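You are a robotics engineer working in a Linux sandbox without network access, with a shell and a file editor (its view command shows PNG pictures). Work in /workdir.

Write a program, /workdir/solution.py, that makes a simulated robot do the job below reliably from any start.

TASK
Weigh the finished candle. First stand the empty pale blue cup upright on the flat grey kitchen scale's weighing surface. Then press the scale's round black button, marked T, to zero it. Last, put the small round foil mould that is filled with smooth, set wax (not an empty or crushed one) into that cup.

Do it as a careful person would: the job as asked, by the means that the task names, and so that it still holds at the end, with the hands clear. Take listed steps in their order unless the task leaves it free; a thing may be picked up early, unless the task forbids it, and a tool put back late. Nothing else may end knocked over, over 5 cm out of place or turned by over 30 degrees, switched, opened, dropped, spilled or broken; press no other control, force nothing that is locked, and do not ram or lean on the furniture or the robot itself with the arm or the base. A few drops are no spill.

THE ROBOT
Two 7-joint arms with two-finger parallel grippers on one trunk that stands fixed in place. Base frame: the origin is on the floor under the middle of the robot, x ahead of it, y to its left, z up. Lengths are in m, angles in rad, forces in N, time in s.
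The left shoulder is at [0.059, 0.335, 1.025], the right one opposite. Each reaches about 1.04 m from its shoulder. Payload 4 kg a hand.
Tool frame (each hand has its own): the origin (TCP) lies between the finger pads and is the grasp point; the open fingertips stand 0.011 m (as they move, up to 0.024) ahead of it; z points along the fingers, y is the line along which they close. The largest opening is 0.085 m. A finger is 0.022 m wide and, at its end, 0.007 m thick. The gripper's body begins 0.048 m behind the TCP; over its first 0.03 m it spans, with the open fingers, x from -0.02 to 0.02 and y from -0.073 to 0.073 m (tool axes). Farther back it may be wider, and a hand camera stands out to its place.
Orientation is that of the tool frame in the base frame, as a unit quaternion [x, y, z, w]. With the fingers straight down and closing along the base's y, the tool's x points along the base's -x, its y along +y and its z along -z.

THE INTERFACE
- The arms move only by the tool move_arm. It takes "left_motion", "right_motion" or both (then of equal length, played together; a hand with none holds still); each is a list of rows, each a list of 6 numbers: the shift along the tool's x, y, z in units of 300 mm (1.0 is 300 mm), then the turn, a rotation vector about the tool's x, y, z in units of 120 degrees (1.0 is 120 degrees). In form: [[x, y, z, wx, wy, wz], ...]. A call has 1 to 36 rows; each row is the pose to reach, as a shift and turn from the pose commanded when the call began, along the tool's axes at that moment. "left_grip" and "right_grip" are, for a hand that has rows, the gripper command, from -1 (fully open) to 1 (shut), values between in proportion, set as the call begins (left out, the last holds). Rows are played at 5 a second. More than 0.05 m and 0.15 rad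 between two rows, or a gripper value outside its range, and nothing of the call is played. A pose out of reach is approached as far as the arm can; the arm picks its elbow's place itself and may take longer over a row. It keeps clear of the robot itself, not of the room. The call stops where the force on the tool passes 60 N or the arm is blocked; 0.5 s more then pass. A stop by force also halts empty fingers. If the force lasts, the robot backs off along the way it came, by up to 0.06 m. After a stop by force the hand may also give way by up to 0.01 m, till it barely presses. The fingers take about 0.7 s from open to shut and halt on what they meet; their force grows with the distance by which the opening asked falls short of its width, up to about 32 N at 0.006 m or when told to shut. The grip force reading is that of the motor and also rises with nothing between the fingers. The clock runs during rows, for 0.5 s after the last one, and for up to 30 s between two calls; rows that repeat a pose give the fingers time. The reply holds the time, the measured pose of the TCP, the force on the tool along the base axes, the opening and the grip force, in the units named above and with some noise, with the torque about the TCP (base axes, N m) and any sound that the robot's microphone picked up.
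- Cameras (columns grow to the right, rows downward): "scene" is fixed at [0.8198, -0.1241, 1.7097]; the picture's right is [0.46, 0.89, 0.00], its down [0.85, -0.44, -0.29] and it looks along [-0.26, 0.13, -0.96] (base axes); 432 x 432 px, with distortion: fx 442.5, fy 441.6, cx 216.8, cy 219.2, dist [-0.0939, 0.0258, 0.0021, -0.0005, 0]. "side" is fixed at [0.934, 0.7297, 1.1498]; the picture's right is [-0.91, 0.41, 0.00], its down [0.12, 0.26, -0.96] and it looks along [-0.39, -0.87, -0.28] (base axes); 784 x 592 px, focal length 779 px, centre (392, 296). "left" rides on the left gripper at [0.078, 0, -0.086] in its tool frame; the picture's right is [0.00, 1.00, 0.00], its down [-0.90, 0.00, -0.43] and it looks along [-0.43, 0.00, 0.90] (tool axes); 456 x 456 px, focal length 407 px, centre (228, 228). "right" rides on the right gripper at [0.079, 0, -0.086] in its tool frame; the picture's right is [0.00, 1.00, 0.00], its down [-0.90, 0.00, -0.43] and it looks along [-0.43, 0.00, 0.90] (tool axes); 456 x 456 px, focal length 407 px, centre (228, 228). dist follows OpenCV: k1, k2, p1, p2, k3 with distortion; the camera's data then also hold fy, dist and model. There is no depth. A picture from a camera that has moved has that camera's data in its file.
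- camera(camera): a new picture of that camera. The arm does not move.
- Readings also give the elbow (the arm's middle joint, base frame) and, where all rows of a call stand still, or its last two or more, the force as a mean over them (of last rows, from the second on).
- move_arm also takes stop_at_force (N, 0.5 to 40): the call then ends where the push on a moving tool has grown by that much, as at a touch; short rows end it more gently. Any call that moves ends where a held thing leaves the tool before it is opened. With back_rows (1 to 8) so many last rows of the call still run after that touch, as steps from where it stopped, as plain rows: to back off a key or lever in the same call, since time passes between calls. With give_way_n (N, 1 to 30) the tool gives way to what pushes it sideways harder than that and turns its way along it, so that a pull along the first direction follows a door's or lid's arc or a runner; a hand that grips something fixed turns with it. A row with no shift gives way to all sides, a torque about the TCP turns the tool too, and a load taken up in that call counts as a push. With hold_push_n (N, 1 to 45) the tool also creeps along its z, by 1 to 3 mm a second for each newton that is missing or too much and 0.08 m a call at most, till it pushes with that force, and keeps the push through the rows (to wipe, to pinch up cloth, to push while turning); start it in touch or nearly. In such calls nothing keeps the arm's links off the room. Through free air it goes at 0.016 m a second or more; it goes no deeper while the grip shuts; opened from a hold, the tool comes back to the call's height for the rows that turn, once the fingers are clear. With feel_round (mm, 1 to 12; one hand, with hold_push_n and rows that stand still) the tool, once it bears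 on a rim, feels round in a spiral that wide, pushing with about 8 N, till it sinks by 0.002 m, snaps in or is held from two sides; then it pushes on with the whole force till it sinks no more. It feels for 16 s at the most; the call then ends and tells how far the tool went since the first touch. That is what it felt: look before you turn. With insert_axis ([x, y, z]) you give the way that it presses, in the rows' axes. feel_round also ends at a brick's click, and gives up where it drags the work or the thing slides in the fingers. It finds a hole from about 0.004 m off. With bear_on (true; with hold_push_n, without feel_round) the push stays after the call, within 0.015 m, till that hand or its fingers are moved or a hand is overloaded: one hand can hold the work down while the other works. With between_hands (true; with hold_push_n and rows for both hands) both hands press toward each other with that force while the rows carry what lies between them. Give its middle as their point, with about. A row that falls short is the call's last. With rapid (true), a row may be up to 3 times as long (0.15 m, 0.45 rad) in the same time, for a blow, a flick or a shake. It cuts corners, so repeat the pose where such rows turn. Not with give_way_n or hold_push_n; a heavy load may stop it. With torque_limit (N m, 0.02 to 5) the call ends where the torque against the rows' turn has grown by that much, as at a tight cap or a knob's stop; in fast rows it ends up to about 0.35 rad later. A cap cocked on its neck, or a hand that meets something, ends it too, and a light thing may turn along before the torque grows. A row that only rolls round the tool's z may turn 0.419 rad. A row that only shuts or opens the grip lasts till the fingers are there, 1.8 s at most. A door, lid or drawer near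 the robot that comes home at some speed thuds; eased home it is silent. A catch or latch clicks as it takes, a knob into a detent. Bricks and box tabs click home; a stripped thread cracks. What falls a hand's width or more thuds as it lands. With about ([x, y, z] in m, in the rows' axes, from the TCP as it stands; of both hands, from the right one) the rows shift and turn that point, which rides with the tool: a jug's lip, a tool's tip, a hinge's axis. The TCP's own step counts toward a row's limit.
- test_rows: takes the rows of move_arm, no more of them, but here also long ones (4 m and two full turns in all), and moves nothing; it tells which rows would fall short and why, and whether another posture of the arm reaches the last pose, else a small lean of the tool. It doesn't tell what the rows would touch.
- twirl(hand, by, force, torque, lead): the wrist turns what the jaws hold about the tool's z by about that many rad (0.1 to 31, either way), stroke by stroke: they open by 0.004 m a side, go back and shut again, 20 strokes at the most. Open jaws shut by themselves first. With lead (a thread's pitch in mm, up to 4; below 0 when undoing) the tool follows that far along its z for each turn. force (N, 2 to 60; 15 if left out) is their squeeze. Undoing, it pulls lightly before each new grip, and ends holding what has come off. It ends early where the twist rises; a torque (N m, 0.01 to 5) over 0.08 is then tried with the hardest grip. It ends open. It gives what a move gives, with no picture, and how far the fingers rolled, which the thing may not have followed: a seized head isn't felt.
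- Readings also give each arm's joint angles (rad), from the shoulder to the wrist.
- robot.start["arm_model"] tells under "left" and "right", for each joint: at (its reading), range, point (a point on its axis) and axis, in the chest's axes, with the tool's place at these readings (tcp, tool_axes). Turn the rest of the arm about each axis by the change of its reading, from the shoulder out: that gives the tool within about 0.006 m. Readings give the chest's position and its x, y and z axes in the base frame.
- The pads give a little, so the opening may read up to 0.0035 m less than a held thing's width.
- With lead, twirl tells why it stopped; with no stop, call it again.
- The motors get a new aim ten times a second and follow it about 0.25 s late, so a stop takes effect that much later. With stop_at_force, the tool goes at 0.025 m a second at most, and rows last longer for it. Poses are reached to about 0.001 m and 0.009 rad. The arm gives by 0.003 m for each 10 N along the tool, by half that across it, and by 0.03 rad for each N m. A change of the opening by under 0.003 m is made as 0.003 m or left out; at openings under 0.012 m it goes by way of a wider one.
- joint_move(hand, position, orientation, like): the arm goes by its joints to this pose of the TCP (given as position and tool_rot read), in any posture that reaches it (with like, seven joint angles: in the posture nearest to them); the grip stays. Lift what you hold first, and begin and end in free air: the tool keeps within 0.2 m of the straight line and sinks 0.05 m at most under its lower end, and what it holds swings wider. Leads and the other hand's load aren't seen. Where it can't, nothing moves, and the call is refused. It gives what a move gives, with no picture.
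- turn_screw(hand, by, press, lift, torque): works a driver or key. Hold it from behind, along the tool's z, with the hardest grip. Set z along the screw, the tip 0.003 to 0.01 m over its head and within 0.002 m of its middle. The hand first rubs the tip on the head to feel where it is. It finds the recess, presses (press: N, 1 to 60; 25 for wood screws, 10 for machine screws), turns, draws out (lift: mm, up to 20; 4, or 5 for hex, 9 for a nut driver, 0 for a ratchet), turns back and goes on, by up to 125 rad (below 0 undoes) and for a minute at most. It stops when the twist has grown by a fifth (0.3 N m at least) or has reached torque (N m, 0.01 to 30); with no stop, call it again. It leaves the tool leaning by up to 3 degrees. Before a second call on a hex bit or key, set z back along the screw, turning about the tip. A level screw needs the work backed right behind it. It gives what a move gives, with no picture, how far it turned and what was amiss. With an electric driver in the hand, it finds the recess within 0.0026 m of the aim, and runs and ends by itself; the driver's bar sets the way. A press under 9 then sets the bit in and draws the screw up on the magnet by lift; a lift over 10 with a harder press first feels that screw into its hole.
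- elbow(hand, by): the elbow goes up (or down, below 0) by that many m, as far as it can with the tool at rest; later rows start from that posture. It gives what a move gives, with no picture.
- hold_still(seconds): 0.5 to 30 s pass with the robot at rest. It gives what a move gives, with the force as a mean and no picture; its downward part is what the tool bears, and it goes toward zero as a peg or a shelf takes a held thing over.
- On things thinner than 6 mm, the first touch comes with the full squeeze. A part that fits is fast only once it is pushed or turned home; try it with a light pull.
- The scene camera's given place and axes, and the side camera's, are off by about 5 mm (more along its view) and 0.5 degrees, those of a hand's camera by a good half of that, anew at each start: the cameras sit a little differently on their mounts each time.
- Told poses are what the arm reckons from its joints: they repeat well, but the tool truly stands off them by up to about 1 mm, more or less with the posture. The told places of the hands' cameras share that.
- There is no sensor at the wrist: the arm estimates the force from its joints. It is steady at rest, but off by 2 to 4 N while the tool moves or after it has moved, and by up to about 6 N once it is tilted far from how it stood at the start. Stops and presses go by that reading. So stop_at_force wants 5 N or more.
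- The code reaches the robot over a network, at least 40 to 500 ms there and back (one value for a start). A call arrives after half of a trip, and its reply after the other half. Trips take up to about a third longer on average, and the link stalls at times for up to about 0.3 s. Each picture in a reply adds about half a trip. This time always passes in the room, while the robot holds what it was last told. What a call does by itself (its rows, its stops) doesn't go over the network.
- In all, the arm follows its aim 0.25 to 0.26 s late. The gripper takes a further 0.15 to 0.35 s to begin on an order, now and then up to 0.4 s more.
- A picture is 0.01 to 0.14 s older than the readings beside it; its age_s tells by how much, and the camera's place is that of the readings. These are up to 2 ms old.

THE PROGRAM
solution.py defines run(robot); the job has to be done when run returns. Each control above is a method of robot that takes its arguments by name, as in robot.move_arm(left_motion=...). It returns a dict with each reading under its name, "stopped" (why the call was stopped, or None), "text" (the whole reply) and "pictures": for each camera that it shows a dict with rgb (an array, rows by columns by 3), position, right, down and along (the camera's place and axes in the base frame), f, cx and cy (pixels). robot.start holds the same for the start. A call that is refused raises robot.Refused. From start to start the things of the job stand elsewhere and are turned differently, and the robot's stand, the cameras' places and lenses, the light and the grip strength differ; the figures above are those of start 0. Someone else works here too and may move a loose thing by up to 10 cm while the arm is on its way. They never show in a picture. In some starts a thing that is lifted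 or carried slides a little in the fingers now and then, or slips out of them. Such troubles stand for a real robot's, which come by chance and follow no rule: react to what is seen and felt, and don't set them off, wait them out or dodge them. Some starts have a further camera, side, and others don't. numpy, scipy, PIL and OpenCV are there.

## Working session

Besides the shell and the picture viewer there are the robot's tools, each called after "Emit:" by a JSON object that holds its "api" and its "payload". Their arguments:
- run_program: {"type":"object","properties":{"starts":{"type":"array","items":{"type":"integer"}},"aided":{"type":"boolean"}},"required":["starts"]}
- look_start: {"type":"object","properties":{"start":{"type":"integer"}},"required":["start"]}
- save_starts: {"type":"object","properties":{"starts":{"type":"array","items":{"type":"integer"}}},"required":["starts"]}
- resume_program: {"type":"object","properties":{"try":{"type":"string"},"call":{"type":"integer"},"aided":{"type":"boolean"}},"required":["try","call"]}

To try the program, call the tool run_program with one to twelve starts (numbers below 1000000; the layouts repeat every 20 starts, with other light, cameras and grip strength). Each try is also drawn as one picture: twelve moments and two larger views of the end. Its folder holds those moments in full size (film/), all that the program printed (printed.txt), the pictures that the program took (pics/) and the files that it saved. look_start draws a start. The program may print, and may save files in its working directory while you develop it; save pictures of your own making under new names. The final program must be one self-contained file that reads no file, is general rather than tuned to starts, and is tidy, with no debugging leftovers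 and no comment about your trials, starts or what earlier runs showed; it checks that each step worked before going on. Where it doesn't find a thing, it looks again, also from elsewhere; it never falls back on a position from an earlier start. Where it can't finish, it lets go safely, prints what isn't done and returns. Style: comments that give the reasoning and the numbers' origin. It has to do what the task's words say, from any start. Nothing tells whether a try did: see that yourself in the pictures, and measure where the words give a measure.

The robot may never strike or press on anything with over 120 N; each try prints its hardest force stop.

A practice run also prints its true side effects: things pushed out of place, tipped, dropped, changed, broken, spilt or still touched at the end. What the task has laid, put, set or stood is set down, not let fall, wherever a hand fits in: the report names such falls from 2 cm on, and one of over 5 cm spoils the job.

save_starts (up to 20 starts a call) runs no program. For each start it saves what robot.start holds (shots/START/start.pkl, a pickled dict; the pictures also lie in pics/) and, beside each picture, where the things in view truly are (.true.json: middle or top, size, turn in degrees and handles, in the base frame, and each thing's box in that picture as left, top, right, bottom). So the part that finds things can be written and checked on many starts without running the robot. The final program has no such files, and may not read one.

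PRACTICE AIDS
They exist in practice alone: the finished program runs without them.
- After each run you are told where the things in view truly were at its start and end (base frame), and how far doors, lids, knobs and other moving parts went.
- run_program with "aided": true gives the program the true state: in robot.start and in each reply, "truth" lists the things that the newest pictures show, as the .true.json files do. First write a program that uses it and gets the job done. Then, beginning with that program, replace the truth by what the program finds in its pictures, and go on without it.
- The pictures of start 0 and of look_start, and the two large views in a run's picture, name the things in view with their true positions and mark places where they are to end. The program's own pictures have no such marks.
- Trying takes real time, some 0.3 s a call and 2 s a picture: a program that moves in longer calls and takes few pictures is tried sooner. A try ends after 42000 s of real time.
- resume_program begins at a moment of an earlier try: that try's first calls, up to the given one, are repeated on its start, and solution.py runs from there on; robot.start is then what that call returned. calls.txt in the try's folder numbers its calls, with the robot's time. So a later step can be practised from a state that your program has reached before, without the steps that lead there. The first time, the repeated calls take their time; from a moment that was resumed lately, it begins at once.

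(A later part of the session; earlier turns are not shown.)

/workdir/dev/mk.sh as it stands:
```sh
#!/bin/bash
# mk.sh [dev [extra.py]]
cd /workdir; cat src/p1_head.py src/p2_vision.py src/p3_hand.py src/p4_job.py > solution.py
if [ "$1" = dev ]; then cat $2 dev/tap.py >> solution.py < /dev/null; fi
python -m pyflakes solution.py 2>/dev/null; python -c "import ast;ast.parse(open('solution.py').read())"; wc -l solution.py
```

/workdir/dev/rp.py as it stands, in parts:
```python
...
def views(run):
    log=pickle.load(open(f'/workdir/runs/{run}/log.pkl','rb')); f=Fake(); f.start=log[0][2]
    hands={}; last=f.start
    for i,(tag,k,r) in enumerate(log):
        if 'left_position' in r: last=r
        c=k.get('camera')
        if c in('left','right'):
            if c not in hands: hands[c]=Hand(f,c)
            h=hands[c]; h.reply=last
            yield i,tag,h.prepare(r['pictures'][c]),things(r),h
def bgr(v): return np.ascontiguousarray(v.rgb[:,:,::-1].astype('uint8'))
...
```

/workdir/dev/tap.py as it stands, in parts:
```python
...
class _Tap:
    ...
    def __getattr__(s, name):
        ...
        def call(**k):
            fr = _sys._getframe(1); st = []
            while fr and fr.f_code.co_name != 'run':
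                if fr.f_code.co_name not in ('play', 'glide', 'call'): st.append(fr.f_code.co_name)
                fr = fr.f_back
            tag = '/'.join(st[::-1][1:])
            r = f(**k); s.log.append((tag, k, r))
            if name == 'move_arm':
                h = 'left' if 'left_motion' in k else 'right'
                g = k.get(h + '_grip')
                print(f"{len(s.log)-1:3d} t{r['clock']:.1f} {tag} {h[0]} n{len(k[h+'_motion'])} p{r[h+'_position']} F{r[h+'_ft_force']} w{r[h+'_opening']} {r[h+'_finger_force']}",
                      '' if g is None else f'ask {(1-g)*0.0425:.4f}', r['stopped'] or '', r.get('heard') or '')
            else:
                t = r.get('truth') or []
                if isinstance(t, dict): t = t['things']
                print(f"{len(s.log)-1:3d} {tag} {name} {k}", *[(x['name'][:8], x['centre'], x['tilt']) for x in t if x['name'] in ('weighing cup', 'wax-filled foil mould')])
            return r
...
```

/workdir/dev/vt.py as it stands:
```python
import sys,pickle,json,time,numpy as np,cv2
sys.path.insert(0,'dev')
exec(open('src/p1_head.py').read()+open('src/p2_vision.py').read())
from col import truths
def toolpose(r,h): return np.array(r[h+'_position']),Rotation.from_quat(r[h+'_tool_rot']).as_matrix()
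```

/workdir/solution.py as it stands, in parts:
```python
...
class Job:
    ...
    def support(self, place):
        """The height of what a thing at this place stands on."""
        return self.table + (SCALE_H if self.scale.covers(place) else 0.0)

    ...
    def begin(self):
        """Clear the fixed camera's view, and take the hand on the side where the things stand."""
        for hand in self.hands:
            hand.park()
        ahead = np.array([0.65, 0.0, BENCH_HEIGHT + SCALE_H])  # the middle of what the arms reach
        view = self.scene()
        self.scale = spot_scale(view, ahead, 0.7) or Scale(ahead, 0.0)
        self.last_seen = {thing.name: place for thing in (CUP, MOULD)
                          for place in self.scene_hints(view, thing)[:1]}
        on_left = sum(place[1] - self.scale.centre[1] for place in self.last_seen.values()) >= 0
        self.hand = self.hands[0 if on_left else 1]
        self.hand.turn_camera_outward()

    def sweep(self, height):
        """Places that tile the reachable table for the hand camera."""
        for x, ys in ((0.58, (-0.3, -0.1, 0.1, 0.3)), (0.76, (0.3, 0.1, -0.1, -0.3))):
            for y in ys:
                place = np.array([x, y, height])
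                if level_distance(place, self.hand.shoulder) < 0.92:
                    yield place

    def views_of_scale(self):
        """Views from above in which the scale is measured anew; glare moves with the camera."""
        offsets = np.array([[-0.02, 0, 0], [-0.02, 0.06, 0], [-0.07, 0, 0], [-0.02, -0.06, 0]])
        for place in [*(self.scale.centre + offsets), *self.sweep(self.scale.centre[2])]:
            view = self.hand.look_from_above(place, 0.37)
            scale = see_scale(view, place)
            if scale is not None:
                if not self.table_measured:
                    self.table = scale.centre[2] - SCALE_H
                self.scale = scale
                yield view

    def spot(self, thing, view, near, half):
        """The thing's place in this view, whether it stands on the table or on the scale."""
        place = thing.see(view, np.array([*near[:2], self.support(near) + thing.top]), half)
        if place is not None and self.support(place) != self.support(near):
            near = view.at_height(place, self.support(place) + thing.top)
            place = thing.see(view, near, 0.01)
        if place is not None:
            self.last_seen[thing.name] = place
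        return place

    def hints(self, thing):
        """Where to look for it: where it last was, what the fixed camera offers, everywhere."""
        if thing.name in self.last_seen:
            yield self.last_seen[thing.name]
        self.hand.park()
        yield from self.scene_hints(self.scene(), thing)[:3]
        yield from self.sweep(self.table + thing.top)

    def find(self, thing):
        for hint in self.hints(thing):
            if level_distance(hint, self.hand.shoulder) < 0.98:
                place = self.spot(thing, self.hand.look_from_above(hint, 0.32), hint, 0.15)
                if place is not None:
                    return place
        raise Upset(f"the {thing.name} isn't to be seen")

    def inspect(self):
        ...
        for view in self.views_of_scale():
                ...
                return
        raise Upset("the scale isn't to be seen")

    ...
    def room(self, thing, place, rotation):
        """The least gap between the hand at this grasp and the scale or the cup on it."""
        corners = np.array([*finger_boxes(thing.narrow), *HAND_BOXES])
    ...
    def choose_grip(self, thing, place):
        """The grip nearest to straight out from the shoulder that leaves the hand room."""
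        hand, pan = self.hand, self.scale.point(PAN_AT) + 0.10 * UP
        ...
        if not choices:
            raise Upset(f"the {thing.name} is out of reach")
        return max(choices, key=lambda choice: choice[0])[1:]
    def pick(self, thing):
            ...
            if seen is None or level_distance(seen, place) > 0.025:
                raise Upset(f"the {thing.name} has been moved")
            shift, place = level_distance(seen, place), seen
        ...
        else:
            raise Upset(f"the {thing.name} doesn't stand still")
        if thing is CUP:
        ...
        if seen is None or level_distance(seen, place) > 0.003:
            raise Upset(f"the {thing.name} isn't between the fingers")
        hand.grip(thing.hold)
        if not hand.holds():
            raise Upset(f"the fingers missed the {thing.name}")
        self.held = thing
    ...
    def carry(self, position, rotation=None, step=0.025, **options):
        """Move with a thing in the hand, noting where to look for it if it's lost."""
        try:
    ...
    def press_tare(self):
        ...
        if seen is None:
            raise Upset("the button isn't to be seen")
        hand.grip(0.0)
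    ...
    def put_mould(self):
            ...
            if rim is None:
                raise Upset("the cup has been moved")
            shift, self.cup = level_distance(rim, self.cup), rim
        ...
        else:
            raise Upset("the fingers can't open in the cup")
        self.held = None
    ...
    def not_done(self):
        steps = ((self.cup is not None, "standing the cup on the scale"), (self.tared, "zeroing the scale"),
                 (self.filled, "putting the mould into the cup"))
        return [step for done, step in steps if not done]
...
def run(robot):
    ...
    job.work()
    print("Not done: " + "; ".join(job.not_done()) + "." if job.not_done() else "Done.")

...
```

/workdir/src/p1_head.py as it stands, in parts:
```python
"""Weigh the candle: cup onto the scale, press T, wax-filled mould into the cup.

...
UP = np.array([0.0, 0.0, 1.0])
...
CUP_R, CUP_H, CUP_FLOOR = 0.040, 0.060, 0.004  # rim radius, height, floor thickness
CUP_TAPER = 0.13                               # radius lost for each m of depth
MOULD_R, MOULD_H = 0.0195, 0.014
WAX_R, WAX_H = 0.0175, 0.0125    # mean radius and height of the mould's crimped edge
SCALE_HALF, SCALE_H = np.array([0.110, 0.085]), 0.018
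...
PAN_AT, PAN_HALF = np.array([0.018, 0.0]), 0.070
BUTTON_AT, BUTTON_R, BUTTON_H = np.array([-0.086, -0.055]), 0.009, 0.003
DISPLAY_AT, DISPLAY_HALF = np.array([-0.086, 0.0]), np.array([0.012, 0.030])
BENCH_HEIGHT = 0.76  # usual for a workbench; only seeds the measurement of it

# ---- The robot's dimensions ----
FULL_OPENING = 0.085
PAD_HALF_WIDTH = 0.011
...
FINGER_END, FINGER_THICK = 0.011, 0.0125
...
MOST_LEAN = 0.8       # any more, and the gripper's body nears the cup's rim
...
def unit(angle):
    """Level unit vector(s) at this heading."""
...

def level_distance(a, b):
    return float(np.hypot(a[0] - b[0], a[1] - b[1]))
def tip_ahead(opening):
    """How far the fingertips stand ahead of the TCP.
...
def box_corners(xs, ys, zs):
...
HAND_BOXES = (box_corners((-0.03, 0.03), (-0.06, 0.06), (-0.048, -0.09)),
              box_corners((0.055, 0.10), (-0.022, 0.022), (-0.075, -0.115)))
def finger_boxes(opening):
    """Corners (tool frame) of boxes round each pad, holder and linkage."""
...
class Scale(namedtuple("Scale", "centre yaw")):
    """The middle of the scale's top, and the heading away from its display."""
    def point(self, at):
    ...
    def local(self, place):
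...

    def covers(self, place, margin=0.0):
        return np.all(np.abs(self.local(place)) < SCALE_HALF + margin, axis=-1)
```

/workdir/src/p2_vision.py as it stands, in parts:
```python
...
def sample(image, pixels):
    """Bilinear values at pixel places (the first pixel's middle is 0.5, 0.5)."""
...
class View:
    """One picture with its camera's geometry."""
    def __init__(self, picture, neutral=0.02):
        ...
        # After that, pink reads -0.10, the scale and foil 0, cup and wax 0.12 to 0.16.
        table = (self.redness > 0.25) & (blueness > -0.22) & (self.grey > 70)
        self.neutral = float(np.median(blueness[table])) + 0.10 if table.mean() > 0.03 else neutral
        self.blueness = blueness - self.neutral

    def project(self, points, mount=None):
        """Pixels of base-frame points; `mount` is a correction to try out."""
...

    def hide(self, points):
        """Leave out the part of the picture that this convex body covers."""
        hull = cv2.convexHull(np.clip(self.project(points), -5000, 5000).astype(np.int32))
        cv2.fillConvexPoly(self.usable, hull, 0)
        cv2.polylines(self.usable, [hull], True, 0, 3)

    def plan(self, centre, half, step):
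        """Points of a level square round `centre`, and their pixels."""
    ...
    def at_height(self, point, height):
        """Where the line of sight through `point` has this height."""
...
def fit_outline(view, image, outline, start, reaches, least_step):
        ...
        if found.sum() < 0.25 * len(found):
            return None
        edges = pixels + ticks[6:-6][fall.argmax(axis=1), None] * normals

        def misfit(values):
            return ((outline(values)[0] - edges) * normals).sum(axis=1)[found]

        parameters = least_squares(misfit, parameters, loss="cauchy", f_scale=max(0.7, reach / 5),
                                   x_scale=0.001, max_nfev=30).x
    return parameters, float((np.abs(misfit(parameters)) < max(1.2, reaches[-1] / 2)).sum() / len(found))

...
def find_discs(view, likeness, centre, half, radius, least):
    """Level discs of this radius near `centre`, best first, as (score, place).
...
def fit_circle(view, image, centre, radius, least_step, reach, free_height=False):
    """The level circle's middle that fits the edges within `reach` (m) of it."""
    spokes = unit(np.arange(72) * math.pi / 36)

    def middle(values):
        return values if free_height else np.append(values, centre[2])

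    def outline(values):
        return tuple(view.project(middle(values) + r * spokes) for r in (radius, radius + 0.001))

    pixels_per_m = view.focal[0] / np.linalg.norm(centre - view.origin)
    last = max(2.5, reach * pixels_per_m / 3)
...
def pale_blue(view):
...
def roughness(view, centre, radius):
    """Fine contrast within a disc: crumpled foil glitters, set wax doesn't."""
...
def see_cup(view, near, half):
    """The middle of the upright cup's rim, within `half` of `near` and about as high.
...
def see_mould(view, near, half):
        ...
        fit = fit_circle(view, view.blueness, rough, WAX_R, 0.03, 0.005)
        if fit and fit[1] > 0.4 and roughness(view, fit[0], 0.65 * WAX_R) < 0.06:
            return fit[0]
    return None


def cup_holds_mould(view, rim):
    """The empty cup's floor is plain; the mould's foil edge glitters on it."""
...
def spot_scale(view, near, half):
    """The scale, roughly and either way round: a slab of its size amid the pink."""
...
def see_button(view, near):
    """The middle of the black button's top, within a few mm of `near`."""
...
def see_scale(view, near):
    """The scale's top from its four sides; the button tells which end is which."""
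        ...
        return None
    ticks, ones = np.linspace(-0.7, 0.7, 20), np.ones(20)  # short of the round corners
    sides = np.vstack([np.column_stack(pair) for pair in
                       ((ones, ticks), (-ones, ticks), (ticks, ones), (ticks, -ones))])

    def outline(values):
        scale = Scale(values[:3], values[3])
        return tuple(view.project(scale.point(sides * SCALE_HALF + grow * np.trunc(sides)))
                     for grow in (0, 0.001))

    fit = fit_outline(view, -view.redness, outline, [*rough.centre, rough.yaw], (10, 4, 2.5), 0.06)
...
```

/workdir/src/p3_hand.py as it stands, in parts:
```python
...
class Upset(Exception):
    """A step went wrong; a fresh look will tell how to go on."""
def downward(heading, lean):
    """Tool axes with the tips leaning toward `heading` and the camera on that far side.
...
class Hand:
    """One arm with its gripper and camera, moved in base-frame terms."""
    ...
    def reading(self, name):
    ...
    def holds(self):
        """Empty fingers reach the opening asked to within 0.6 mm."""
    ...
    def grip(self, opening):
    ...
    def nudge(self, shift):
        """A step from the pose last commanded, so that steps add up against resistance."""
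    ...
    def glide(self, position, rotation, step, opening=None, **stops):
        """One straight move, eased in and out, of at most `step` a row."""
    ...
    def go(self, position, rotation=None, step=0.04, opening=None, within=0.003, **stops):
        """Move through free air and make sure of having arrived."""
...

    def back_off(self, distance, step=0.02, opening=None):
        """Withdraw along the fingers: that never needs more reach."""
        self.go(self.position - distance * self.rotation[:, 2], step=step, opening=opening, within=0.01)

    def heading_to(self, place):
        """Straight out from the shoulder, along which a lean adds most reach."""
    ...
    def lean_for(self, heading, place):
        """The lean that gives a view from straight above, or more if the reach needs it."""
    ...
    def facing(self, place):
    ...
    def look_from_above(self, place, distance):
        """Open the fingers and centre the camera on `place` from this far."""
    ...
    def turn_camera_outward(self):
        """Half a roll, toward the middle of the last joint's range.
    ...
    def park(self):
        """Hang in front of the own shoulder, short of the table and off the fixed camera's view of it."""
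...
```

View /workdir/dev/z.png

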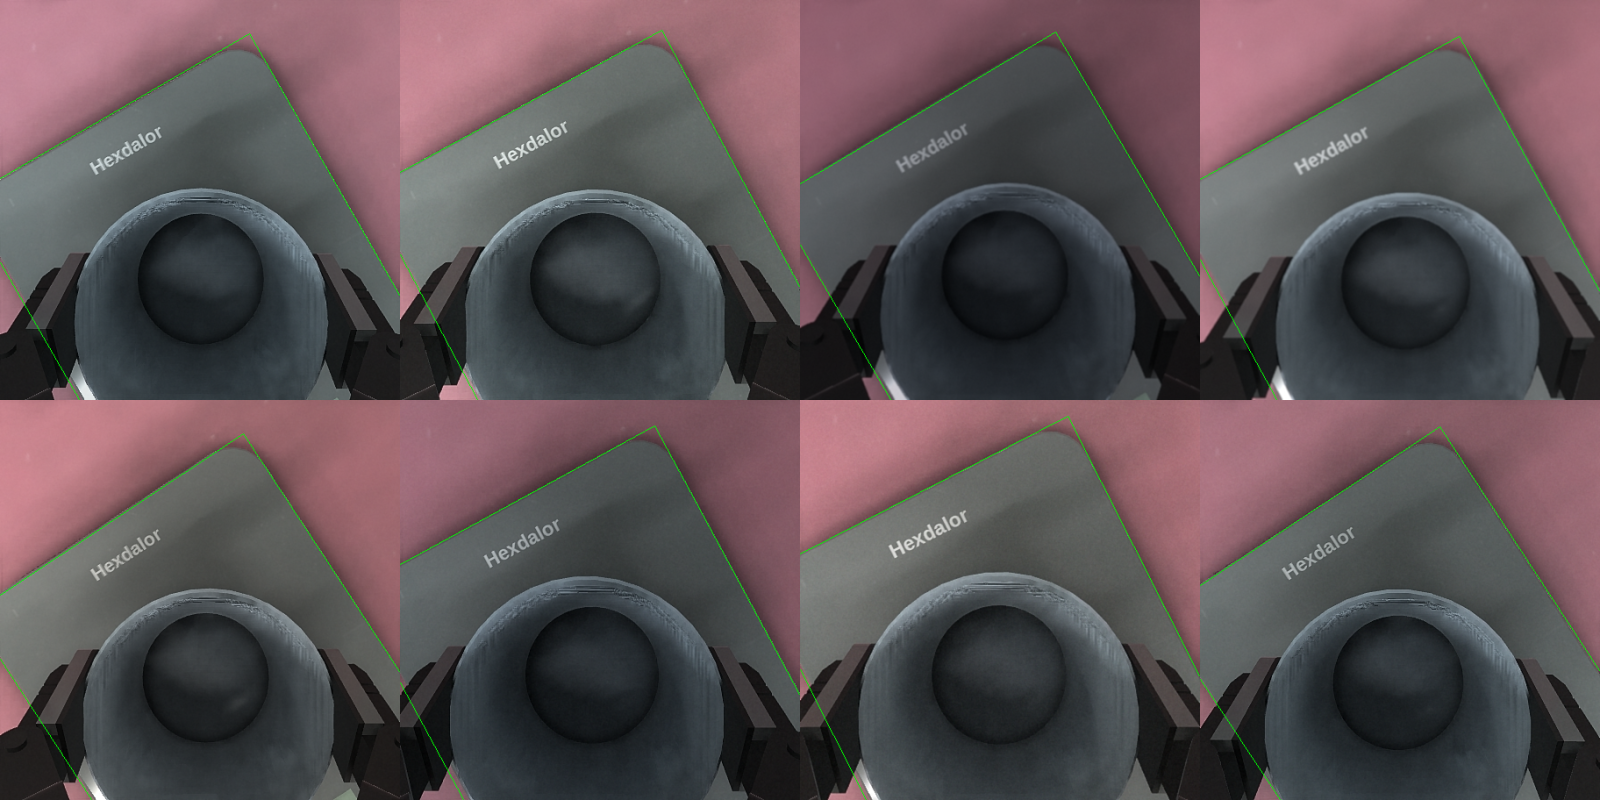

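```bash
cd /workdir && cp -r src src_v1 && python - <<'E'
p='src/p1_head.py'; s=open(p).read()
s=s.replace('''def level_distance(a, b):''','''def circle(centre, radius, count=72):
    return centre + radius * unit(np.arange(count) * 2 * math.pi / count)


def level_distance(a, b):''')
s=s.replace('''    def covers(self, place, margin=0.0):
        return np.all(np.abs(self.local(place)) < SCALE_HALF + margin, axis=-1)
''','''    def corners(self, at, half):
        return self.point(at + half * np.array([[1, 1], [1, -1], [-1, -1], [-1, 1]]))

    def outside(self, place):
        """How far a place lies outside the scale's outline; below 0 inside it."""
        return (np.abs(self.local(place)) - SCALE_HALF).max(axis=-1)

    def sides(self, grow=0.0):
        """Points along its four sides, short of the round corners, moved outward by `grow`."""
        ticks, ones = np.linspace(-0.7, 0.7, 20), np.ones(20)
        sides = np.vstack([np.column_stack(pair) for pair in
                           ((ones, ticks), (-ones, ticks), (ticks, ones), (ticks, -ones))])
        return self.point(sides * SCALE_HALF + grow * np.trunc(sides))
''')
s=s.replace('''DISPLAY_AT, DISPLAY_HALF = np.array([-0.086, 0.0]), np.array([0.012, 0.030])
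''','''DISPLAY_AT, DISPLAY_HALF = np.array([-0.086, 0.0]), np.array([0.012, 0.030])
BRAND_AT, BRAND_HALF = np.array([0.094, 0.0]), np.array([0.004, 0.017])
''')
open(p,'w').write(s.rstrip()+'\n\n\n')

p='src/p2_vision.py'; s=open(p).read()
s=s.replace('''        table = (self.redness > 0.25) & (blueness > -0.22) & (self.grey > 70)
        self.neutral = float(np.median(blueness[table])) + 0.10 if table.mean() > 0.03 else neutral
        self.blueness = blueness - self.neutral
''','''        pink = (self.redness > 0.25) & (blueness > -0.22)  # wood is as red, but far less blue
        lit = pink & (self.grey > 70)
        self.neutral = float(np.median(blueness[lit])) + 0.10 if lit.mean() > 0.03 else neutral
        self.blueness = blueness - self.neutral
        self.ground = pink.astype(np.float32)  # what the things of the job can stand on
''')
s=s.replace('''    def hide(self, points):
        """Leave out the part of the picture that this convex body covers."""
        hull = cv2.convexHull(np.clip(self.project(points), -5000, 5000).astype(np.int32))
        cv2.fillConvexPoly(self.usable, hull, 0)
        cv2.polylines(self.usable, [hull], True, 0, 3)
''','''    def paint(self, mask, points, value):
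        """Set a mask in the part of the picture that this convex body covers."""
        hull = cv2.convexHull(np.clip(self.project(points), -5000, 5000).astype(np.int32))
        cv2.fillConvexPoly(mask, hull, value)
        cv2.polylines(mask, [hull], True, value, 3)

    def hide(self, points):
        self.paint(self.usable, points, 0)

    def mean(self, image, points):
        """An image's mean over those of the points that are in sight; 0 if none is."""
        pixels = self.project(points)[None]
        usable = sample(self.usable, pixels) > 0.99
        return float(sample(image, pixels)[usable].mean()) if usable.any() else 0.0

    def stands_free(self, centre, radius):
        """Whether table or scale shows round it, as round no spot on the floor or on another bench."""
        return self.mean(self.ground, circle(centre, 1.6 * radius)) > 0.5
''')
s=s.replace('''    spokes = unit(np.arange(72) * math.pi / 36)

    def middle(values):''','''    def middle(values):''')
s=s.replace("view.project(middle(values) + r * spokes)","view.project(circle(middle(values), r))")
s=s.replace('''        if fit and fit[1] > 0.4 and roughness(view, fit[0], 0.65 * WAX_R) < 0.06:
            return fit[0]
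    return None
''','''        if (fit and fit[1] > 0.4 and roughness(view, fit[0], 0.65 * WAX_R) < 0.06
                and view.stands_free(fit[0], MOULD_R)):
            return fit[0]
    return None


def see_foil(view, near, half):
    """A mould in any posture, by its glitter: (middle, width across, heading across).

    Glitter varies in every direction at once, which edges and shadows don't.
    """
    step = 0.0007
    points, pixels = view.plan(near, half + 0.03, step)
    light = np.log(sample(view.grey, pixels) + 10)
    glitter = np.sqrt(np.abs(cv2.cornerMinEigenVal(light, 5))) / 2  # foil 0.05 and more, table 0.01
    usable = cv2.erode((sample(view.usable, pixels) > 0.99).astype(np.uint8), np.ones((7, 7), np.uint8))
    disc = cv2.getStructuringElement(cv2.MORPH_ELLIPSE, (11, 11))
    patches = cv2.morphologyEx(usable * (glitter > 0.03), cv2.MORPH_CLOSE, disc)
    # Fill each patch, as wax is plain; then drop thin lines that hang on it.
    cv2.drawContours(patches, cv2.findContours(patches, cv2.RETR_EXTERNAL, cv2.CHAIN_APPROX_SIMPLE)[0], -1, 1, -1)
    patches = cv2.morphologyEx(patches, cv2.MORPH_OPEN, disc)
    found = []
    for contour in cv2.findContours(patches, cv2.RETR_EXTERNAL, cv2.CHAIN_APPROX_NONE)[0]:
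        (column, row), sides, angle = cv2.minAreaRect(contour)
        middle = points[0, 0] + [column * step, row * step, 0]
        width, length = np.sort(sides) * step
        if (0.8 < length / (2 * MOULD_R) < 1.35 and width > 0.9 * MOULD_H
                and np.abs(middle - near).max() < half and view.stands_free(middle, MOULD_R)):
            found.append((middle, width, math.radians(angle + (0 if sides[0] < sides[1] else 90))))
    return min(found, key=lambda patch: level_distance(patch[0], near), default=None)


def see_overturned(view, near, half):
    """The middle of a mould that lies on either face; on its edge it looks half as wide."""
    patch = see_foil(view, near, half)
    return patch[0] if patch and patch[1] > 1.6 * MOULD_R else None
''')
s=s.replace('''    ticks, ones = np.linspace(-0.7, 0.7, 20), np.ones(20)  # short of the round corners
    sides = np.vstack([np.column_stack(pair) for pair in
                       ((ones, ticks), (-ones, ticks), (ticks, ones), (ticks, -ones))])

    def outline(values):
        scale = Scale(values[:3], values[3])
        return tuple(view.project(scale.point(sides * SCALE_HALF + grow * np.trunc(sides)))
                     for grow in (0, 0.001))
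''','''
    def outline(values):
        return tuple(view.project(Scale(values[:3], values[3]).sides(grow)) for grow in (0, 0.001))
''')
s=s.replace('''    return None




def reads_zero''','''    return None


def scale_is_at(view, scale):
    """Whether pink lies just outside, and not just inside, what shows of this outline."""
    return view.mean(view.ground, scale.sides(0.01)) - view.mean(view.ground, scale.sides(-0.01)) > 0.5


def reads_zero''')
open(p,'w').write(s.rstrip()+'\n\n\n')
p='src/p3_hand.py'; s=open(p).read(); open(p,'w').write(s.strip()+'\n\n\n')
E
cat > src/p4_job.py <<'E'
# ======================================================================
# The job
# ======================================================================

# `see` finds a circle of this radius that lies `top` above the thing's foot.
# `clear` back from the grasp, the fingertips are just above the thing.
# `narrow` is the opening in which they come down round it, `hold` the one asked
# for to hold it: just under its width, as both things are flimsy.
Thing = namedtuple("Thing", "name see radius top clear narrow hold")
CUP = Thing("cup", see_cup, CUP_R, CUP_H, 0.033, FULL_OPENING, 0.073)
MOULD = Thing("wax-filled mould", see_mould, WAX_R, WAX_H, 0.021, 0.052, 0.036)
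OVERTURNED = MOULD._replace(see=see_overturned, top=MOULD_H / 2)
Grasp = namedtuple("Grasp", "thing position rotation")

TOUCH = 8.0           # the force reading wanders by up to 4 N while the arm moves
CARRY_GAP = 0.016     # a carried thing passes this far above the scale or the cup's rim
SAFE_HEIGHT = 0.13    # with the TCP this far above the table, all passes over the cup on the scale
# The leaning fingertips' low corner then stays 2 mm off the table, and the
# mould sits near that corner, where the pads cover most of its height.
MOULD_TIP_H, MOULD_BEHIND = 0.0065, 0.005
HOLDER_DEPTH = 0.014  # any deeper, and the cup's taper leaves the fingers no room to open
MOST_SETBACKS = 12


class Job:
    def __init__(self, robot):
        self.robot = robot
        self.hands = [Hand(robot, side) for side in ("left", "right")]
        self.hand = None
        self.grasp = None  # what the hand holds, and where it took it
        self.scale = None
        self.table, self.table_measured = BENCH_HEIGHT, False
        self.last_seen = {}
        self.mould_touched = False  # from then on it may lie any way up
        self.cup = None  # the middle of its rim, while it stands on the weighing surface
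        self.tared = self.filled = False

    # ---- Finding things ----

    def scene(self):
        return View(self.robot.camera(camera="scene")["pictures"]["scene"])

    def support(self, place):
        """The height of what a thing at this place stands on."""
        return self.table + SCALE_H * (self.scale.outside(place) < 0)

    def resting(self, place, height):
        """The point this far above the table or the scale at this place."""
        return np.array([*place[:2], self.support(place) + height])

    def with_scale(self, view):
        """Things may stand on the scale as well as on the table."""
        view.paint(view.ground, self.scale.corners(0, SCALE_HALF), 1)
        return view

    def scene_hints(self, view, thing):
        centre = np.array([*self.scale.centre[:2], self.table + thing.top])
        discs = find_discs(self.with_scale(view), pale_blue(view), centre, 0.5, thing.radius, 0.45)
        return [place for _, place in discs if view.stands_free(place, thing.radius)]

    def begin(self):
        """Clear the fixed camera's view, and take the hand on the side where the things stand."""
        for hand in self.hands:
            hand.park()
        ahead = np.array([0.65, 0.0, BENCH_HEIGHT + SCALE_H])  # the middle of what the arms reach
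        view = self.scene()
        self.scale = spot_scale(view, ahead, 0.7) or Scale(ahead, 0.0)
        self.last_seen = {thing.name: place for thing in (CUP, MOULD)
                          for place in self.scene_hints(view, thing)[:1]}
        on_left = sum(place[1] - self.scale.centre[1] for place in self.last_seen.values()) >= 0
        self.hand = self.hands[0 if on_left else 1]
        self.hand.turn_camera_outward()

    def sweep(self, height):
        """Places that tile the reachable table for the hand camera."""
        for x, ys in ((0.58, (-0.3, -0.1, 0.1, 0.3)), (0.76, (0.3, 0.1, -0.1, -0.3))):
            for y in ys:
                place = np.array([x, y, height])
                if level_distance(place, self.hand.shoulder) < 0.92:
                    yield place

    def views_of_scale(self):
        """Views from above in which the scale is measured anew; glare moves with the camera."""
        offsets = np.array([[-0.02, 0, 0], [-0.02, 0.06, 0], [-0.07, 0, 0], [-0.02, -0.06, 0]])
        for place in [*(self.scale.centre + offsets), *self.sweep(self.scale.centre[2])]:
            view = self.hand.look_from_above(place, 0.37)
            scale = see_scale(view, place)
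            if scale is not None:
                if not self.table_measured:
                    self.table = scale.centre[2] - SCALE_H
                self.scale = scale
                yield view

    def inspect(self):
        """Note what stands on the scale; tells whether its display reads zero, None if unreadable."""
        seen = False
        for view in self.views_of_scale():
            seen = True
            rim = see_cup(view, self.scale.point(PAN_AT) + CUP_H * UP, 0.10)
            if rim is None or np.abs(self.scale.local(rim) - PAN_AT).max() > PAN_HALF - CUP_R:
                self.cup, self.tared, self.filled = None, False, False
                return None
            self.cup = self.last_seen[CUP.name] = rim
            self.filled = cup_holds_mould(view, rim)
            zero = reads_zero(view, self.scale)
            if zero is not None or self.tared:
                return zero
        if not seen:
            raise Upset("the scale isn't to be seen")
        return None

    def without_print(self, view):
        """Leave out what might pass for glitter: the scale's lettering and the cup on it."""
        for at, half in ((DISPLAY_AT, DISPLAY_HALF), (BUTTON_AT, BUTTON_R), (BRAND_AT, BRAND_HALF)):
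            view.hide(self.scale.corners(at, half))
        view.hide(circle(self.cup, CUP_R))
        return self.with_scale(view)

    def spot(self, thing, view, near, half):
        """The thing's place in this view, whether it stands on the table or on the scale."""
        view = self.without_print(view) if thing is OVERTURNED else self.with_scale(view)
        place = thing.see(view, self.resting(near, thing.top), half)
        if place is not None and self.support(place) != self.support(near):
            place = thing.see(view, view.at_height(place, self.support(place) + thing.top), 0.01)
        if place is not None:
            self.last_seen[thing.name] = place
        return place

    def hints(self, thing):
        """Where to look for it: where it last was, what the fixed camera offers, everywhere."""
        last = self.last_seen.get(thing.name)
        if last is not None:
            yield last
        self.hand.park()
        yield from self.scene_hints(self.scene(), thing)[:3]
        places = list(self.sweep(self.table + thing.top))
        yield from places if last is None else sorted(places, key=lambda place: level_distance(place, last))

    def find(self, thing):
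        """The thing as it lies, and its place."""
        for hint in self.hints(thing):
            if level_distance(hint, self.hand.shoulder) > 0.98:
                continue
            view = self.hand.look_from_above(hint, 0.32)
            place = self.spot(thing, view, hint, 0.15)
            if place is not None:
                return thing, place
            if thing is MOULD and self.mould_touched:
                patch = see_foil(self.without_print(view), self.resting(hint, MOULD_H), 0.15)
                # Foil farther off than it can have rolled is some other mould.
                if patch and level_distance(patch[0], self.last_seen[MOULD.name]) < 0.25:
                    found = self.examine_tumbled(patch[0])
                    if found:
                        return found
        raise Upset(f"the {thing.name} isn't to be seen")

    # ---- A mould that has tumbled ----

    def examine_tumbled(self, near):
        """Look straight down on it; if it doesn't lie flat, make it so."""
        view = self.hand.look_from_above(near, 0.22)
        for thing in (MOULD, OVERTURNED):
            place = self.spot(thing, view, near, 0.04)
            # With its middle just off the scale, it is leaning on the scale's edge.
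            if place is not None and not 0 < self.scale.outside(place) < 0.8 * MOULD_R:
                return thing, place
        patch = see_foil(view, self.resting(near, MOULD_R), 0.04)
        if patch is None:
            return None
        self.topple(view, *patch)
        raise Upset(f"the {MOULD.name} had to be laid flat")

    def topple(self, view, middle, width, heading):
        """Push it over toward free, level ground, from the wax's side if there is a choice."""
        hand, on_edge = self.hand, width < 1.6 * MOULD_R
        face = middle - MOULD_H / 2 * unit(heading)
        aslant = hand.look_from_above(middle - 0.11 * unit(heading), 0.25)
        wax_behind = aslant.mean(pale_blue(aslant), face + np.outer(np.linspace(-0.01, 0.01, 9), UP)) > 0.5

        def merit(way):
            bed = circle(middle + (MOULD_R + MOULD_H / 2) * way, MOULD_R)
            free = (self.support(bed) == self.support(middle)) & (np.hypot(*(bed - self.cup).T[:2]) > CUP_R)
            wax_up = (way @ unit(heading) > 0) == wax_behind
            return free.mean() + view.mean(view.ground, bed + 0.01 * way) + 0.1 * wax_up

        way = max(unit(heading + np.arange(0, 2 * math.pi, math.pi if on_edge else math.pi / 4)), key=merit)
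        start = self.resting(middle, 0.0) - 0.03 * way
        _, rotation = self.choose_grip(MOULD, start + WAX_H * UP)
        # Push with the leading corner of the shut fingertips, lest it spin: high
        # up if it stands on its edge, else just above the scale on which it leans.
        tips = box_corners((-PAD_HALF_WIDTH, PAD_HALF_WIDTH), (-0.007, 0.007), (tip_ahead(0.0),)) @ rotation.T
        start -= max(tips, key=lambda corner: corner @ way) * [1, 1, 0]
        start[2] += (0.029 if on_edge else SCALE_H + 0.004) - tips[:, 2].min()
        hand.go(start - 0.06 * rotation[:, 2], rotation, opening=0.0)
        hand.go(start, rotation, 0.01, stop_at_force=TOUCH)
        self.last_seen[MOULD.name] = middle + MOULD_R * way
        hand.glide(start + 0.045 * way, rotation, 0.005, stop_at_force=TOUCH)

    # ---- Picking up ----

    def grasp_point(self, thing, place, rotation):
        if thing is CUP:
            # The pads then cover the rim and the top 2 cm of the wall.
            return place + 0.010 * rotation[:, 2]
        tips = place + (MOULD_TIP_H - thing.top) * UP + MOULD_BEHIND * np.cross(UP, rotation[:, 1])
        return tips - tip_ahead(2 * MOULD_R) * rotation[:, 2]

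    def room(self, thing, place, rotation):
        """The least gap between the hand at this grasp and the scale or the cup on it."""
        corners = np.array([*finger_boxes(thing.narrow), *HAND_BOXES])
        between = (corners[:, :, None] + corners[:, None]) / 2  # corners and points midway between them
        points = self.grasp_point(thing, place, rotation) + between.reshape(-1, 3) @ rotation.T
        gaps = [np.ones(len(points))]
        if self.scale.outside(place) > 0:
            gaps.append(np.maximum(self.scale.outside(points), points[:, 2] - self.table - SCALE_H))
        if thing is not CUP:
            above = points[:, 2] - self.cup[2]
            beside = np.hypot(*(points - self.cup).T[:2]) - CUP_R - CUP_TAPER * np.minimum(above, 0)
            gaps.append(np.maximum(beside, above))
        return np.min(gaps)

    def choose_grip(self, thing, place):
        """The grip nearest to straight out from the shoulder that leaves the hand room."""
        hand, pan = self.hand, self.scale.point(PAN_AT) + 0.10 * UP
        least_lean = hand.lean_for(hand.heading_to(pan), pan)
        choices = []
        for swing in np.arange(-1.5, 1.51, 0.15):
            heading = hand.heading_to(place) + swing
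            lean = max(least_lean, hand.lean_for(heading, place + 0.02 * UP))
            rotation = downward(heading, lean)
            if lean < MOST_LEAN:
                merit = min(self.room(thing, place, rotation), 0.008) - 0.001 * abs(swing) - 0.01 * lean
                choices.append((merit, lean, rotation))
        if not choices:
            raise Upset(f"the {thing.name} is out of reach")
        return max(choices, key=lambda choice: choice[0])[1:]

    def pick(self, thing):
        """Find and grip it; returns the middle of its foot and the hand's lean."""
        hand = self.hand
        thing, place = self.find(thing)
        lean, rotation = self.choose_grip(thing, place)
        # Close in by stages, looking at each, since it may be pushed meanwhile.
        for back, step in ((0.06, 0.04), (thing.clear, 0.015)):
            for _ in range(4):
                hand.go(self.grasp_point(thing, place, rotation) - back * rotation[:, 2], rotation,
                        step, thing.narrow)
                seen = self.spot(thing, hand.look(), place, 0.06)
                if seen is None or level_distance(seen, place) > 0.025:
                    raise Upset(f"the {thing.name} has been moved")
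                shift, place = level_distance(seen, place), seen
                if shift < 0.002:
                    break
            else:
                raise Upset(f"the {thing.name} doesn't stand still")
        if thing is CUP:
            # Its rim, seen from so near, is the best measure of the table's height.
            self.table += place[2] - CUP_H - self.support(place)
            self.table_measured = True
        else:
            self.mould_touched = True
        hand.go(self.grasp_point(thing, place, rotation), rotation, 0.01, within=0.002, stop_at_force=TOUCH)
        seen = self.spot(thing, hand.look(), place, 0.02)
        if seen is None or level_distance(seen, place) > 0.004:
            raise Upset(f"the {thing.name} isn't between the fingers")
        hand.grip(thing.hold)
        if not hand.holds():
            raise Upset(f"the fingers missed the {thing.name}")
        self.grasp = Grasp(thing, hand.position, rotation)
        return self.resting(seen, 0.0), lean

    def carry(self, position, rotation=None, step=0.025, **options):
        """Move with a thing in the hand, noting where to look for it if it's lost."""
        thing = self.grasp.thing
        try:
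            self.hand.go(position, rotation, step, **options)
        finally:
            self.last_seen[thing.name] = self.resting(self.hand.position, thing.top)
        if not self.hand.holds():
            raise Upset(f"the {thing.name} slipped out")

    # ---- The three steps ----

    def stand_cup(self):
        hand = self.hand
        foot, lean = self.pick(CUP)
        goal = self.resting(self.scale.point(PAN_AT), 0.0)
        foot_in_hand = (foot - hand.position) @ hand.rotation
        self.carry(hand.withdrawn(hand.position[2] + goal[2] + CARRY_GAP - foot[2]), step=0.01)
        rotation = downward(hand.heading_to(goal), lean)
        self.carry(goal + CARRY_GAP * UP - rotation @ foot_in_hand, rotation)
        view = hand.look()
        view.hide(circle(goal + (CARRY_GAP + CUP_H) * UP, CUP_R + 0.003))
        if not scale_is_at(view, self.scale):
            raise Upset("the scale has been moved")
        # Too little force arises to feel the foot land, so go 1.5 mm past that:
        # the tapered cup then merely rides up in the fingers.
        hand.glide(goal - 0.0015 * UP - rotation @ foot_in_hand, rotation, 0.004, stop_at_force=TOUCH)
        hand.grip(FULL_OPENING)
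        self.grasp = None
        hand.back_off(0.07, 0.015)

    def press_tare(self):
        hand, button = self.hand, self.resting(self.scale.point(BUTTON_AT), BUTTON_H)
        rotation = hand.facing(button + 0.03 * UP)
        # The leaning fingers touch with the near corner of their tips.
        corner = rotation @ [0.002 - PAD_HALF_WIDTH, 0, tip_ahead(0.0)]
        hand.go(button - corner - 0.05 * rotation[:, 2], rotation)
        seen = see_button(hand.look(), button)
        if seen is None:
            raise Upset("the button isn't to be seen")
        hand.grip(0.0)
        hand.go(seen - corner + 0.004 * UP, rotation, 0.015, within=0.001)
        # It clicks halfway down its 2 mm. The arm yields 0.3 mm for each N, so
        # a 1 mm step adds 3 N at most, and 2.5 mm more press it gently home.
        at_rest, clicked = hand.reading("ft_force")[2], False
        for _ in range(24):
            if hand.nudge(-0.001 * UP) or hand.reading("ft_force")[2] - at_rest > 45:
                break
            clicked = "click" in str(hand.reply.get("heard"))
            if clicked:
                hand.nudge(-0.0025 * UP)
                break
        hand.go(hand.position + 0.02 * UP, step=0.01, within=0.03)
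        hand.back_off(0.07)
        zero = self.inspect()
        self.tared = self.cup is not None and (clicked if zero is None else zero)
        if not self.tared:
            raise Upset("the scale isn't zeroed")

    def put_mould(self):
        hand = self.hand
        foot, lean = self.pick(MOULD)
        low = self.table + SCALE_H + CARRY_GAP + hand.position[2] - foot[2]
        high = low + CUP_H
        self.carry(hand.withdrawn(low), step=0.01)
        # Carry it no higher than need be: the hand's side nears the cup at 0.14 m.
        rotation = downward(hand.heading_to(self.cup), lean)
        distance = level_distance(hand.position, self.cup)
        if distance > 0.15:
            near = self.cup + (hand.position - self.cup) * 0.14 / distance
            self.carry(np.array([*near[:2], low]), rotation)
            self.carry(np.array([*near[:2], high]), step=0.02)
        else:
            self.carry(hand.withdrawn(high), step=0.02)

        def deepest():
            # Leaning, the holders come nearest to the rim behind them: hence 3 mm forward.
            holder = self.cup - HOLDER_DEPTH * UP + 0.003 * np.cross(UP, rotation[:, 1])
            return holder - (tip_ahead(2 * MOULD_R) - FINGER_END) * rotation[:, 2]

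        def above(height):
            return deepest() - (height - deepest()[2]) / math.cos(lean) * rotation[:, 2]

        for look in range(6):
            self.carry(above(high), rotation, within=0.001)
            rim = see_cup(hand.look(), self.cup, 0.02)
            if rim is None:
                raise Upset("the cup has been moved")
            shift, self.cup = level_distance(rim, self.cup), rim
            if look > 0 and shift < 0.001:
                break
        self.carry(above(deepest()[2] + 0.008), rotation, 0.01, within=0.0007)
        hand.glide(deepest(), rotation, 0.004, stop_at_force=TOUCH)
        self.release_in_cup()

    def release_in_cup(self):
        hand = self.hand
        for play in (0.0035, 0.005, 0.007):
            # The pads spring back by 1 mm a side before they let go. Closing again tells
            # whether it has gone, and frees the holders, which might else lift the cup.
            hand.grip(2 * MOULD_R + play)
            hand.grip(MOULD.hold)
            if not hand.holds():
                self.grasp = None
                hand.back_off(0.07, 0.012)
                return
            hand.nudge(-0.004 * hand.rotation[:, 2])
        raise Upset("the fingers can't open in the cup")

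    # ---- The whole ----

    def let_go(self):
        """Rise clear; a thing still in the hand goes back to where it was taken from."""
        hand, height = self.hand, self.table + SAFE_HEIGHT
        grasp, self.grasp = self.grasp, None
        if hand.position[2] < height:
            hand.glide(hand.withdrawn(height), hand.rotation, 0.015)
        if grasp and hand.holds():
            thing, position, rotation = grasp
            hand.glide(np.array([*position[:2], height]), rotation, 0.025)
            hand.glide(position, rotation, 0.005, stop_at_force=TOUCH)
            hand.grip(thing.narrow)
            self.last_seen[thing.name] = self.resting(position, thing.top)
            hand.glide(hand.withdrawn(height), rotation, 0.015)

    def work(self):
        """Do whichever step is due, as a look at the scale shows, until the mould is in the cup."""
        self.begin()
        for _ in range(MOST_SETBACKS):
            try:
                self.inspect()
                if self.cup is None:
                    self.stand_cup()
                    self.inspect()
                    if self.cup is None:
                        raise Upset("the cup doesn't stand on the weighing surface")
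                if not self.tared and not self.filled:
                    self.press_tare()
                if not self.filled:
                    self.put_mould()
                    self.inspect()
                if not self.filled:
                    raise Upset(f"the {MOULD.name} isn't in the cup")
                break
            except (Upset, self.robot.Refused) as setback:
                print(f"Looking again: {setback}.")
                self.let_go()
        self.hand.park()

    def not_done(self):
        steps = ((self.cup is not None, "standing the cup on the scale"), (self.tared, "zeroing the scale"),
                 (self.filled, "putting the mould into the cup"))
        return [step for done, step in steps if not done]


def run(robot):
    job = Job(robot)
    try:
        job.work()
    except (Upset, robot.Refused) as setback:
        print(f"Stopping: {setback}.")
    print("Not done: " + "; ".join(job.not_done()) + "." if job.not_done() else "Done.")
E
python - <<'E'
p='/workdir/src/p3_hand.py'; s=open(p).read()
s=s.replace('''    def back_off(self, distance, step=0.02, opening=None):
        """Withdraw along the fingers: that never needs more reach."""
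        self.go(self.position - distance * self.rotation[:, 2], step=step, opening=opening, within=0.01)
''','''    def back_off(self, distance, step=0.02):
        """Withdraw along the fingers: that never needs more reach."""
        self.go(self.position - distance * self.rotation[:, 2], step=step, within=0.01)

    def withdrawn(self, height):
        """Where withdrawing along the fingers brings the TCP to this height."""
        return self.position + (height - self.position[2]) / self.rotation[2, 2] * self.rotation[:, 2]
''')
open(p,'w').write(s)
E
cd /workdir; dev/mk.sh; python - <<'E'
exec(open('/workdir/dev/rp.py').read())
r=downward(0.3,0.44); print(np.cross(UP,r[:,1]), unit(np.float64(0.3)))
# brand position
for run in ('012_start11','012_start14'):
  for i,tag,v,th,h in views(run):
    if tag=='stand_cup/look':
        sc=Scale(np.array(th['kitchen scale']['centre'])+0.009*UP,0.0)
        pts,pix=v.plan(sc.point([0.09,0]),0.03,0.0002); g=sample(v.grey,pix); m=(g>np.median(g)*1.35)&(np.abs(sc.local(pts)[...,0]-0.092)<0.012)
        l=sc.local(pts[m]); print(l.min(0)*1000,l.max(0)*1000)
E
```

```text
1054 solution.py
[ 0.96  0.3  -0.  ] [0.96 0.3  0.  ]
[ 86.6 -21. ] [93.8 19.6]
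[ 87.  -21.2] [94.6 19.8]
```

```bash
cd /workdir && sed -i 's/BRAND_AT, BRAND_HALF = .*/BRAND_AT, BRAND_HALF = np.array([0.091, 0.0]), np.array([0.004, 0.021])/' src/p1_head.py && cat dev/t_scene.py && cat > dev/t_g2.py <<'E'
exec(open('/workdir/dev/rp.py').read())
def job_for(th,log0=None):
    j=Job.__new__(Job); j.table=0.764; j.last_seen={}; return j
for run in sys.argv[1:]:
    run=os.path.basename(run.rstrip('/')); j=job_for(None); out=[]
    for i,tag,v,th,h in views(run):
        if 'kitchen scale' in th: j.scale=Scale(np.array(th['kitchen scale']['centre'])+0.009*UP,0.0)
        elif 'kitchen scale pan' in th and not hasattr(j,'scale'): continue
        if 'weighing cup' in th: j.cup=np.array(th['weighing cup']['centre'])+0.03*UP
        if not hasattr(j,'scale') or not hasattr(j,'cup'): continue
        if tag=='stand_cup/look':
            v.hide(circle(j.cup,CUP_R+0.003)); 
            sc=lambda d:round(v.mean(v.ground,Scale(j.scale.centre+d,0.).sides(0.01))-v.mean(v.ground,Scale(j.scale.centre+d,0.).sides(-0.01)),2)
            out.append(f"scale {[sc(np.array(d)) for d in ([0,0,0],[0.004,0.004,0],[0.03,0,0],[0,0.03,0],[-0.03,0,0],[0,-0.03,0])]}"); continue
        m=th.get('wax-filled foil mould')
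        if 'put_mould' not in tag and 'find' not in tag: continue
        centre=v.at_height(v.origin+v.axes[:,2],0.776)
        if 'find' in tag: near,half=centre,0.15
        elif m and 'pick' in tag: near,half=np.array(m['centre']),0.06
        else: continue
        a=j.spot(MOULD,v,near,half)
        p=see_foil(j.without_print(v),j.resting(near,m['centre'][2]-j.support(m['centre']) if m else 0.014),half)
        e=lambda q:None if q is None else ((q-m['centre'])[:2]*1000).round(0).astype(int).tolist() if m and level_distance(q,m['centre'])<0.03 else f'FALSE{q.round(3)}'
        vis=m is not None and v.mean(v.usable,circle(np.array(m['centre']),0.02))>0 and sample(v.usable,v.project(circle(np.array(m['centre']),0.02))[None]).mean()>0.95 and np.abs(np.array(m['centre'])-near)[:2].max()<half
        if a is not None or p or vis: out.append(f"{i} {'F' if 'find' in tag else 'P'} t{m and m['tilt']} wax{e(a)} foil{p and (e(p[0]),round(p[1]*1000),round(math.degrees(p[2])%180))}")
        if i>135: break
    print(run,*out,sep='\n    ')
E
python dev/t_g2.py runs/009_start4 runs/010_start0 runs/012_start12 runs/012_start1{1,3,4} 2>&1 | cut -c1-150
```

```text
exec(open('dev/vt.py').read())
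for s in range(60):
    d=pickle.load(open(f'shots/{s}/start.pkl','rb')); th=truths(s); t0=time.time()
    v=View(d['pictures']['scene'])
    sc=spot_scale(v,np.array([0.65,0,0.778]),0.7)
    pan=np.array(th['kitchen scale pan']['top'])
    out=f'{s} '
    out+='scale None' if sc is None else f'scale {np.round((sc.centre-pan+[0.018,0,0])*1000)} {np.degrees(sc.yaw):.0f}'
    for n,r,z in (('weighing cup',CUP_R,0.824),('wax-filled foil mould',WAX_R,0.776)):
        L=find_discs(v,pale_blue(v),np.array([0.65,0,z]),0.6,r,0.4)
        c=np.array(th[n]['centre'])
        out+='  | '+' '.join(f'{a:.2f}'+('*%d'%(1000*level_distance(p,c)) if level_distance(p,c)<0.03 else '') for a,p in L[:4])
    print(out,'  %.1fs'%(time.time()-t0))
009_start4
    8 F t0 wax[1, -1] foilNone
    scale [1.0, 1.0, 0.55, 0.58, 0.31, 0.54]
    40 F t0 wax[1, -1] foilNone
    42 P t0 wax[0, -1] foilNone
    44 P t0 wax[0, 0] foil([-1, -2], 40, 24)
    46 P t0 wax[0, 0] foil([0, -1], 41, 51)
    54 F t0 wax[1, -1] foil([1, -1], 39, 3)
    56 P t0 wax[0, 0] foil([0, -2], 40, 34)
    58 P t0 wax[0, -1] foil([0, -2], 41, 120)
    60 P t0 wax[0, 0] foil([0, -1], 42, 56)
    69 F t0 wax[0, -1] foilNone
    71 P t0 wax[0, 0] foil([0, -1], 41, 0)
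    73 P t0 wax[1, 0] foil([0, -2], 39, 5)
    75 P t0 wax[0, 0] foil([0, 0], 40, 45)
    84 F t86 waxNone foil([-1, 0], 22, 152)
    92 F t86 waxNone foil([-4, 2], 29, 165)
    98 F t86 waxNone foil([0, -1], 28, 149)
    104 F t86 waxNone foil([0, 0], 25, 148)
    111 F t86 waxNone foil([-1, -1], 22, 155)
    131 F t86 waxNone foil([-5, 2], 27, 165)
010_start0
    8 F t0 wax[0, 1] foilNone
    scale [1.0, 1.0, 0.56, 0.56, 0.31, 0.53]
    39 F t0 wax[1, 0] foil([3, -1], 40, 77)
    41 P t0 wax[1, 1] foil([2, 2], 41, 135)
    43 P t0 wax[1, 1] foil([1, 2], 41, 132)
    46 P t0 wax[0, 1] foil([1, 1], 42, 0)
    56 F t0 wax[2, 0] foilNone
    58 P t0 wax[1, 1] foil([1, -1], 40, 135)
    60 P t0 wax[1, 1] foil([2, 1], 39, 109)
    62 P t0 wax[2, 1] foil([1, 0], 42, 135)
    72 F t86 waxNone foil([2, -3], 22, 160)
    80 F t86 waxNone foil([-1, -5], 30, 158)
    82 F t86 waxNone foil([7, -4], 21, 153)
    96 F t86 waxNone foil('FALSE[ 0.62 -0.3   0.78]', 18, 111)
    98 F t86 waxNone foil([-1, -6], 29, 157)
    100 F t86 waxNone foil([2, -2], 36, 152)
    106 F t86 waxNone foil([2, 0], 23, 156)
    108 F t86 waxNone foil([3, -6], 26, 166)
    119 F t86 waxNone foil('FALSE[ 0.62 -0.3   0.78]', 19, 108)
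    121 F t86 waxNone foil([-1, -7], 29, 152)
    123 F t86 waxNone foil([0, 0], 33, 156)
    129 F t86 waxNone foil([2, -1], 23, 157)
    131 F t86 waxNone foil([3, -7], 27, 165)
012_start12
    scale [1.0, 1.0, 0.56, 0.6, 0.29, 0.52]
    41 F t0 wax[1, 0] foil([2, 0], 39, 108)
    43 P t0 wax[0, 0] foil([-2, 1], 41, 79)
    45 P t0 wax[0, 0] foil([-2, 1], 42, 70)
    55 F t86 waxNone foil([1, 0], 25, 62)
    65 F t86 waxNone foil([0, -1], 20, 61)
    78 F t86 waxNone foil([1, -1], 26, 59)
    90 F t86 waxNone foil([0, -1], 20, 60)
    103 F t86 waxNone foil([1, 0], 26, 60)
    115 F t86 waxNone foil([0, -1], 20, 60)
    128 F t86 waxNone foil([2, 0], 26, 60)
    132 F t86 waxNone foil('FALSE[1.01 0.01 0.78]', 19, 73)
012_start11
    8 F t0 wax[0, -1] foilNone
    16 F t0 wax[0, -1] foilNone
    scale [1.0, 1.0, 0.55, 0.56, 0.33, 0.51]
    48 F t0 wax[0, -1] foil([0, 0], 40, 32)
    50 P t0 wax[0, 0] foil([0, -1], 41, 0)
    52 P t0 wax[0, 0] foil([-1, -2], 41, 90)
    54 P t0 wax[0, 0] foil([0, 1], 41, 42)
012_start13
    8 F t0 wax[1, 0] foilNone
    scale [1.0, 1.0, 0.58, 0.6, 0.29, 0.55]
    40 F t0 wax[2, -1] foilNone
    42 P t0 wax[2, 0] foilNone
    44 P t0 wax[2, 0] foilNone
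    46 P t0 wax[1, 0] foil([-1, 0], 42, 135)
012_start14
    scale [1.0, 1.0, 0.53, 0.58, 0.31, 0.54]
    50 F t0 wax[1, -2] foilNone
    52 P t0 wax[1, -2] foil([0, -2], 40, 126)
    54 P t0 wax[1, -2] foilNone
    56 P t0 wax[0, -2] foil([0, -1], 42, 135)
```

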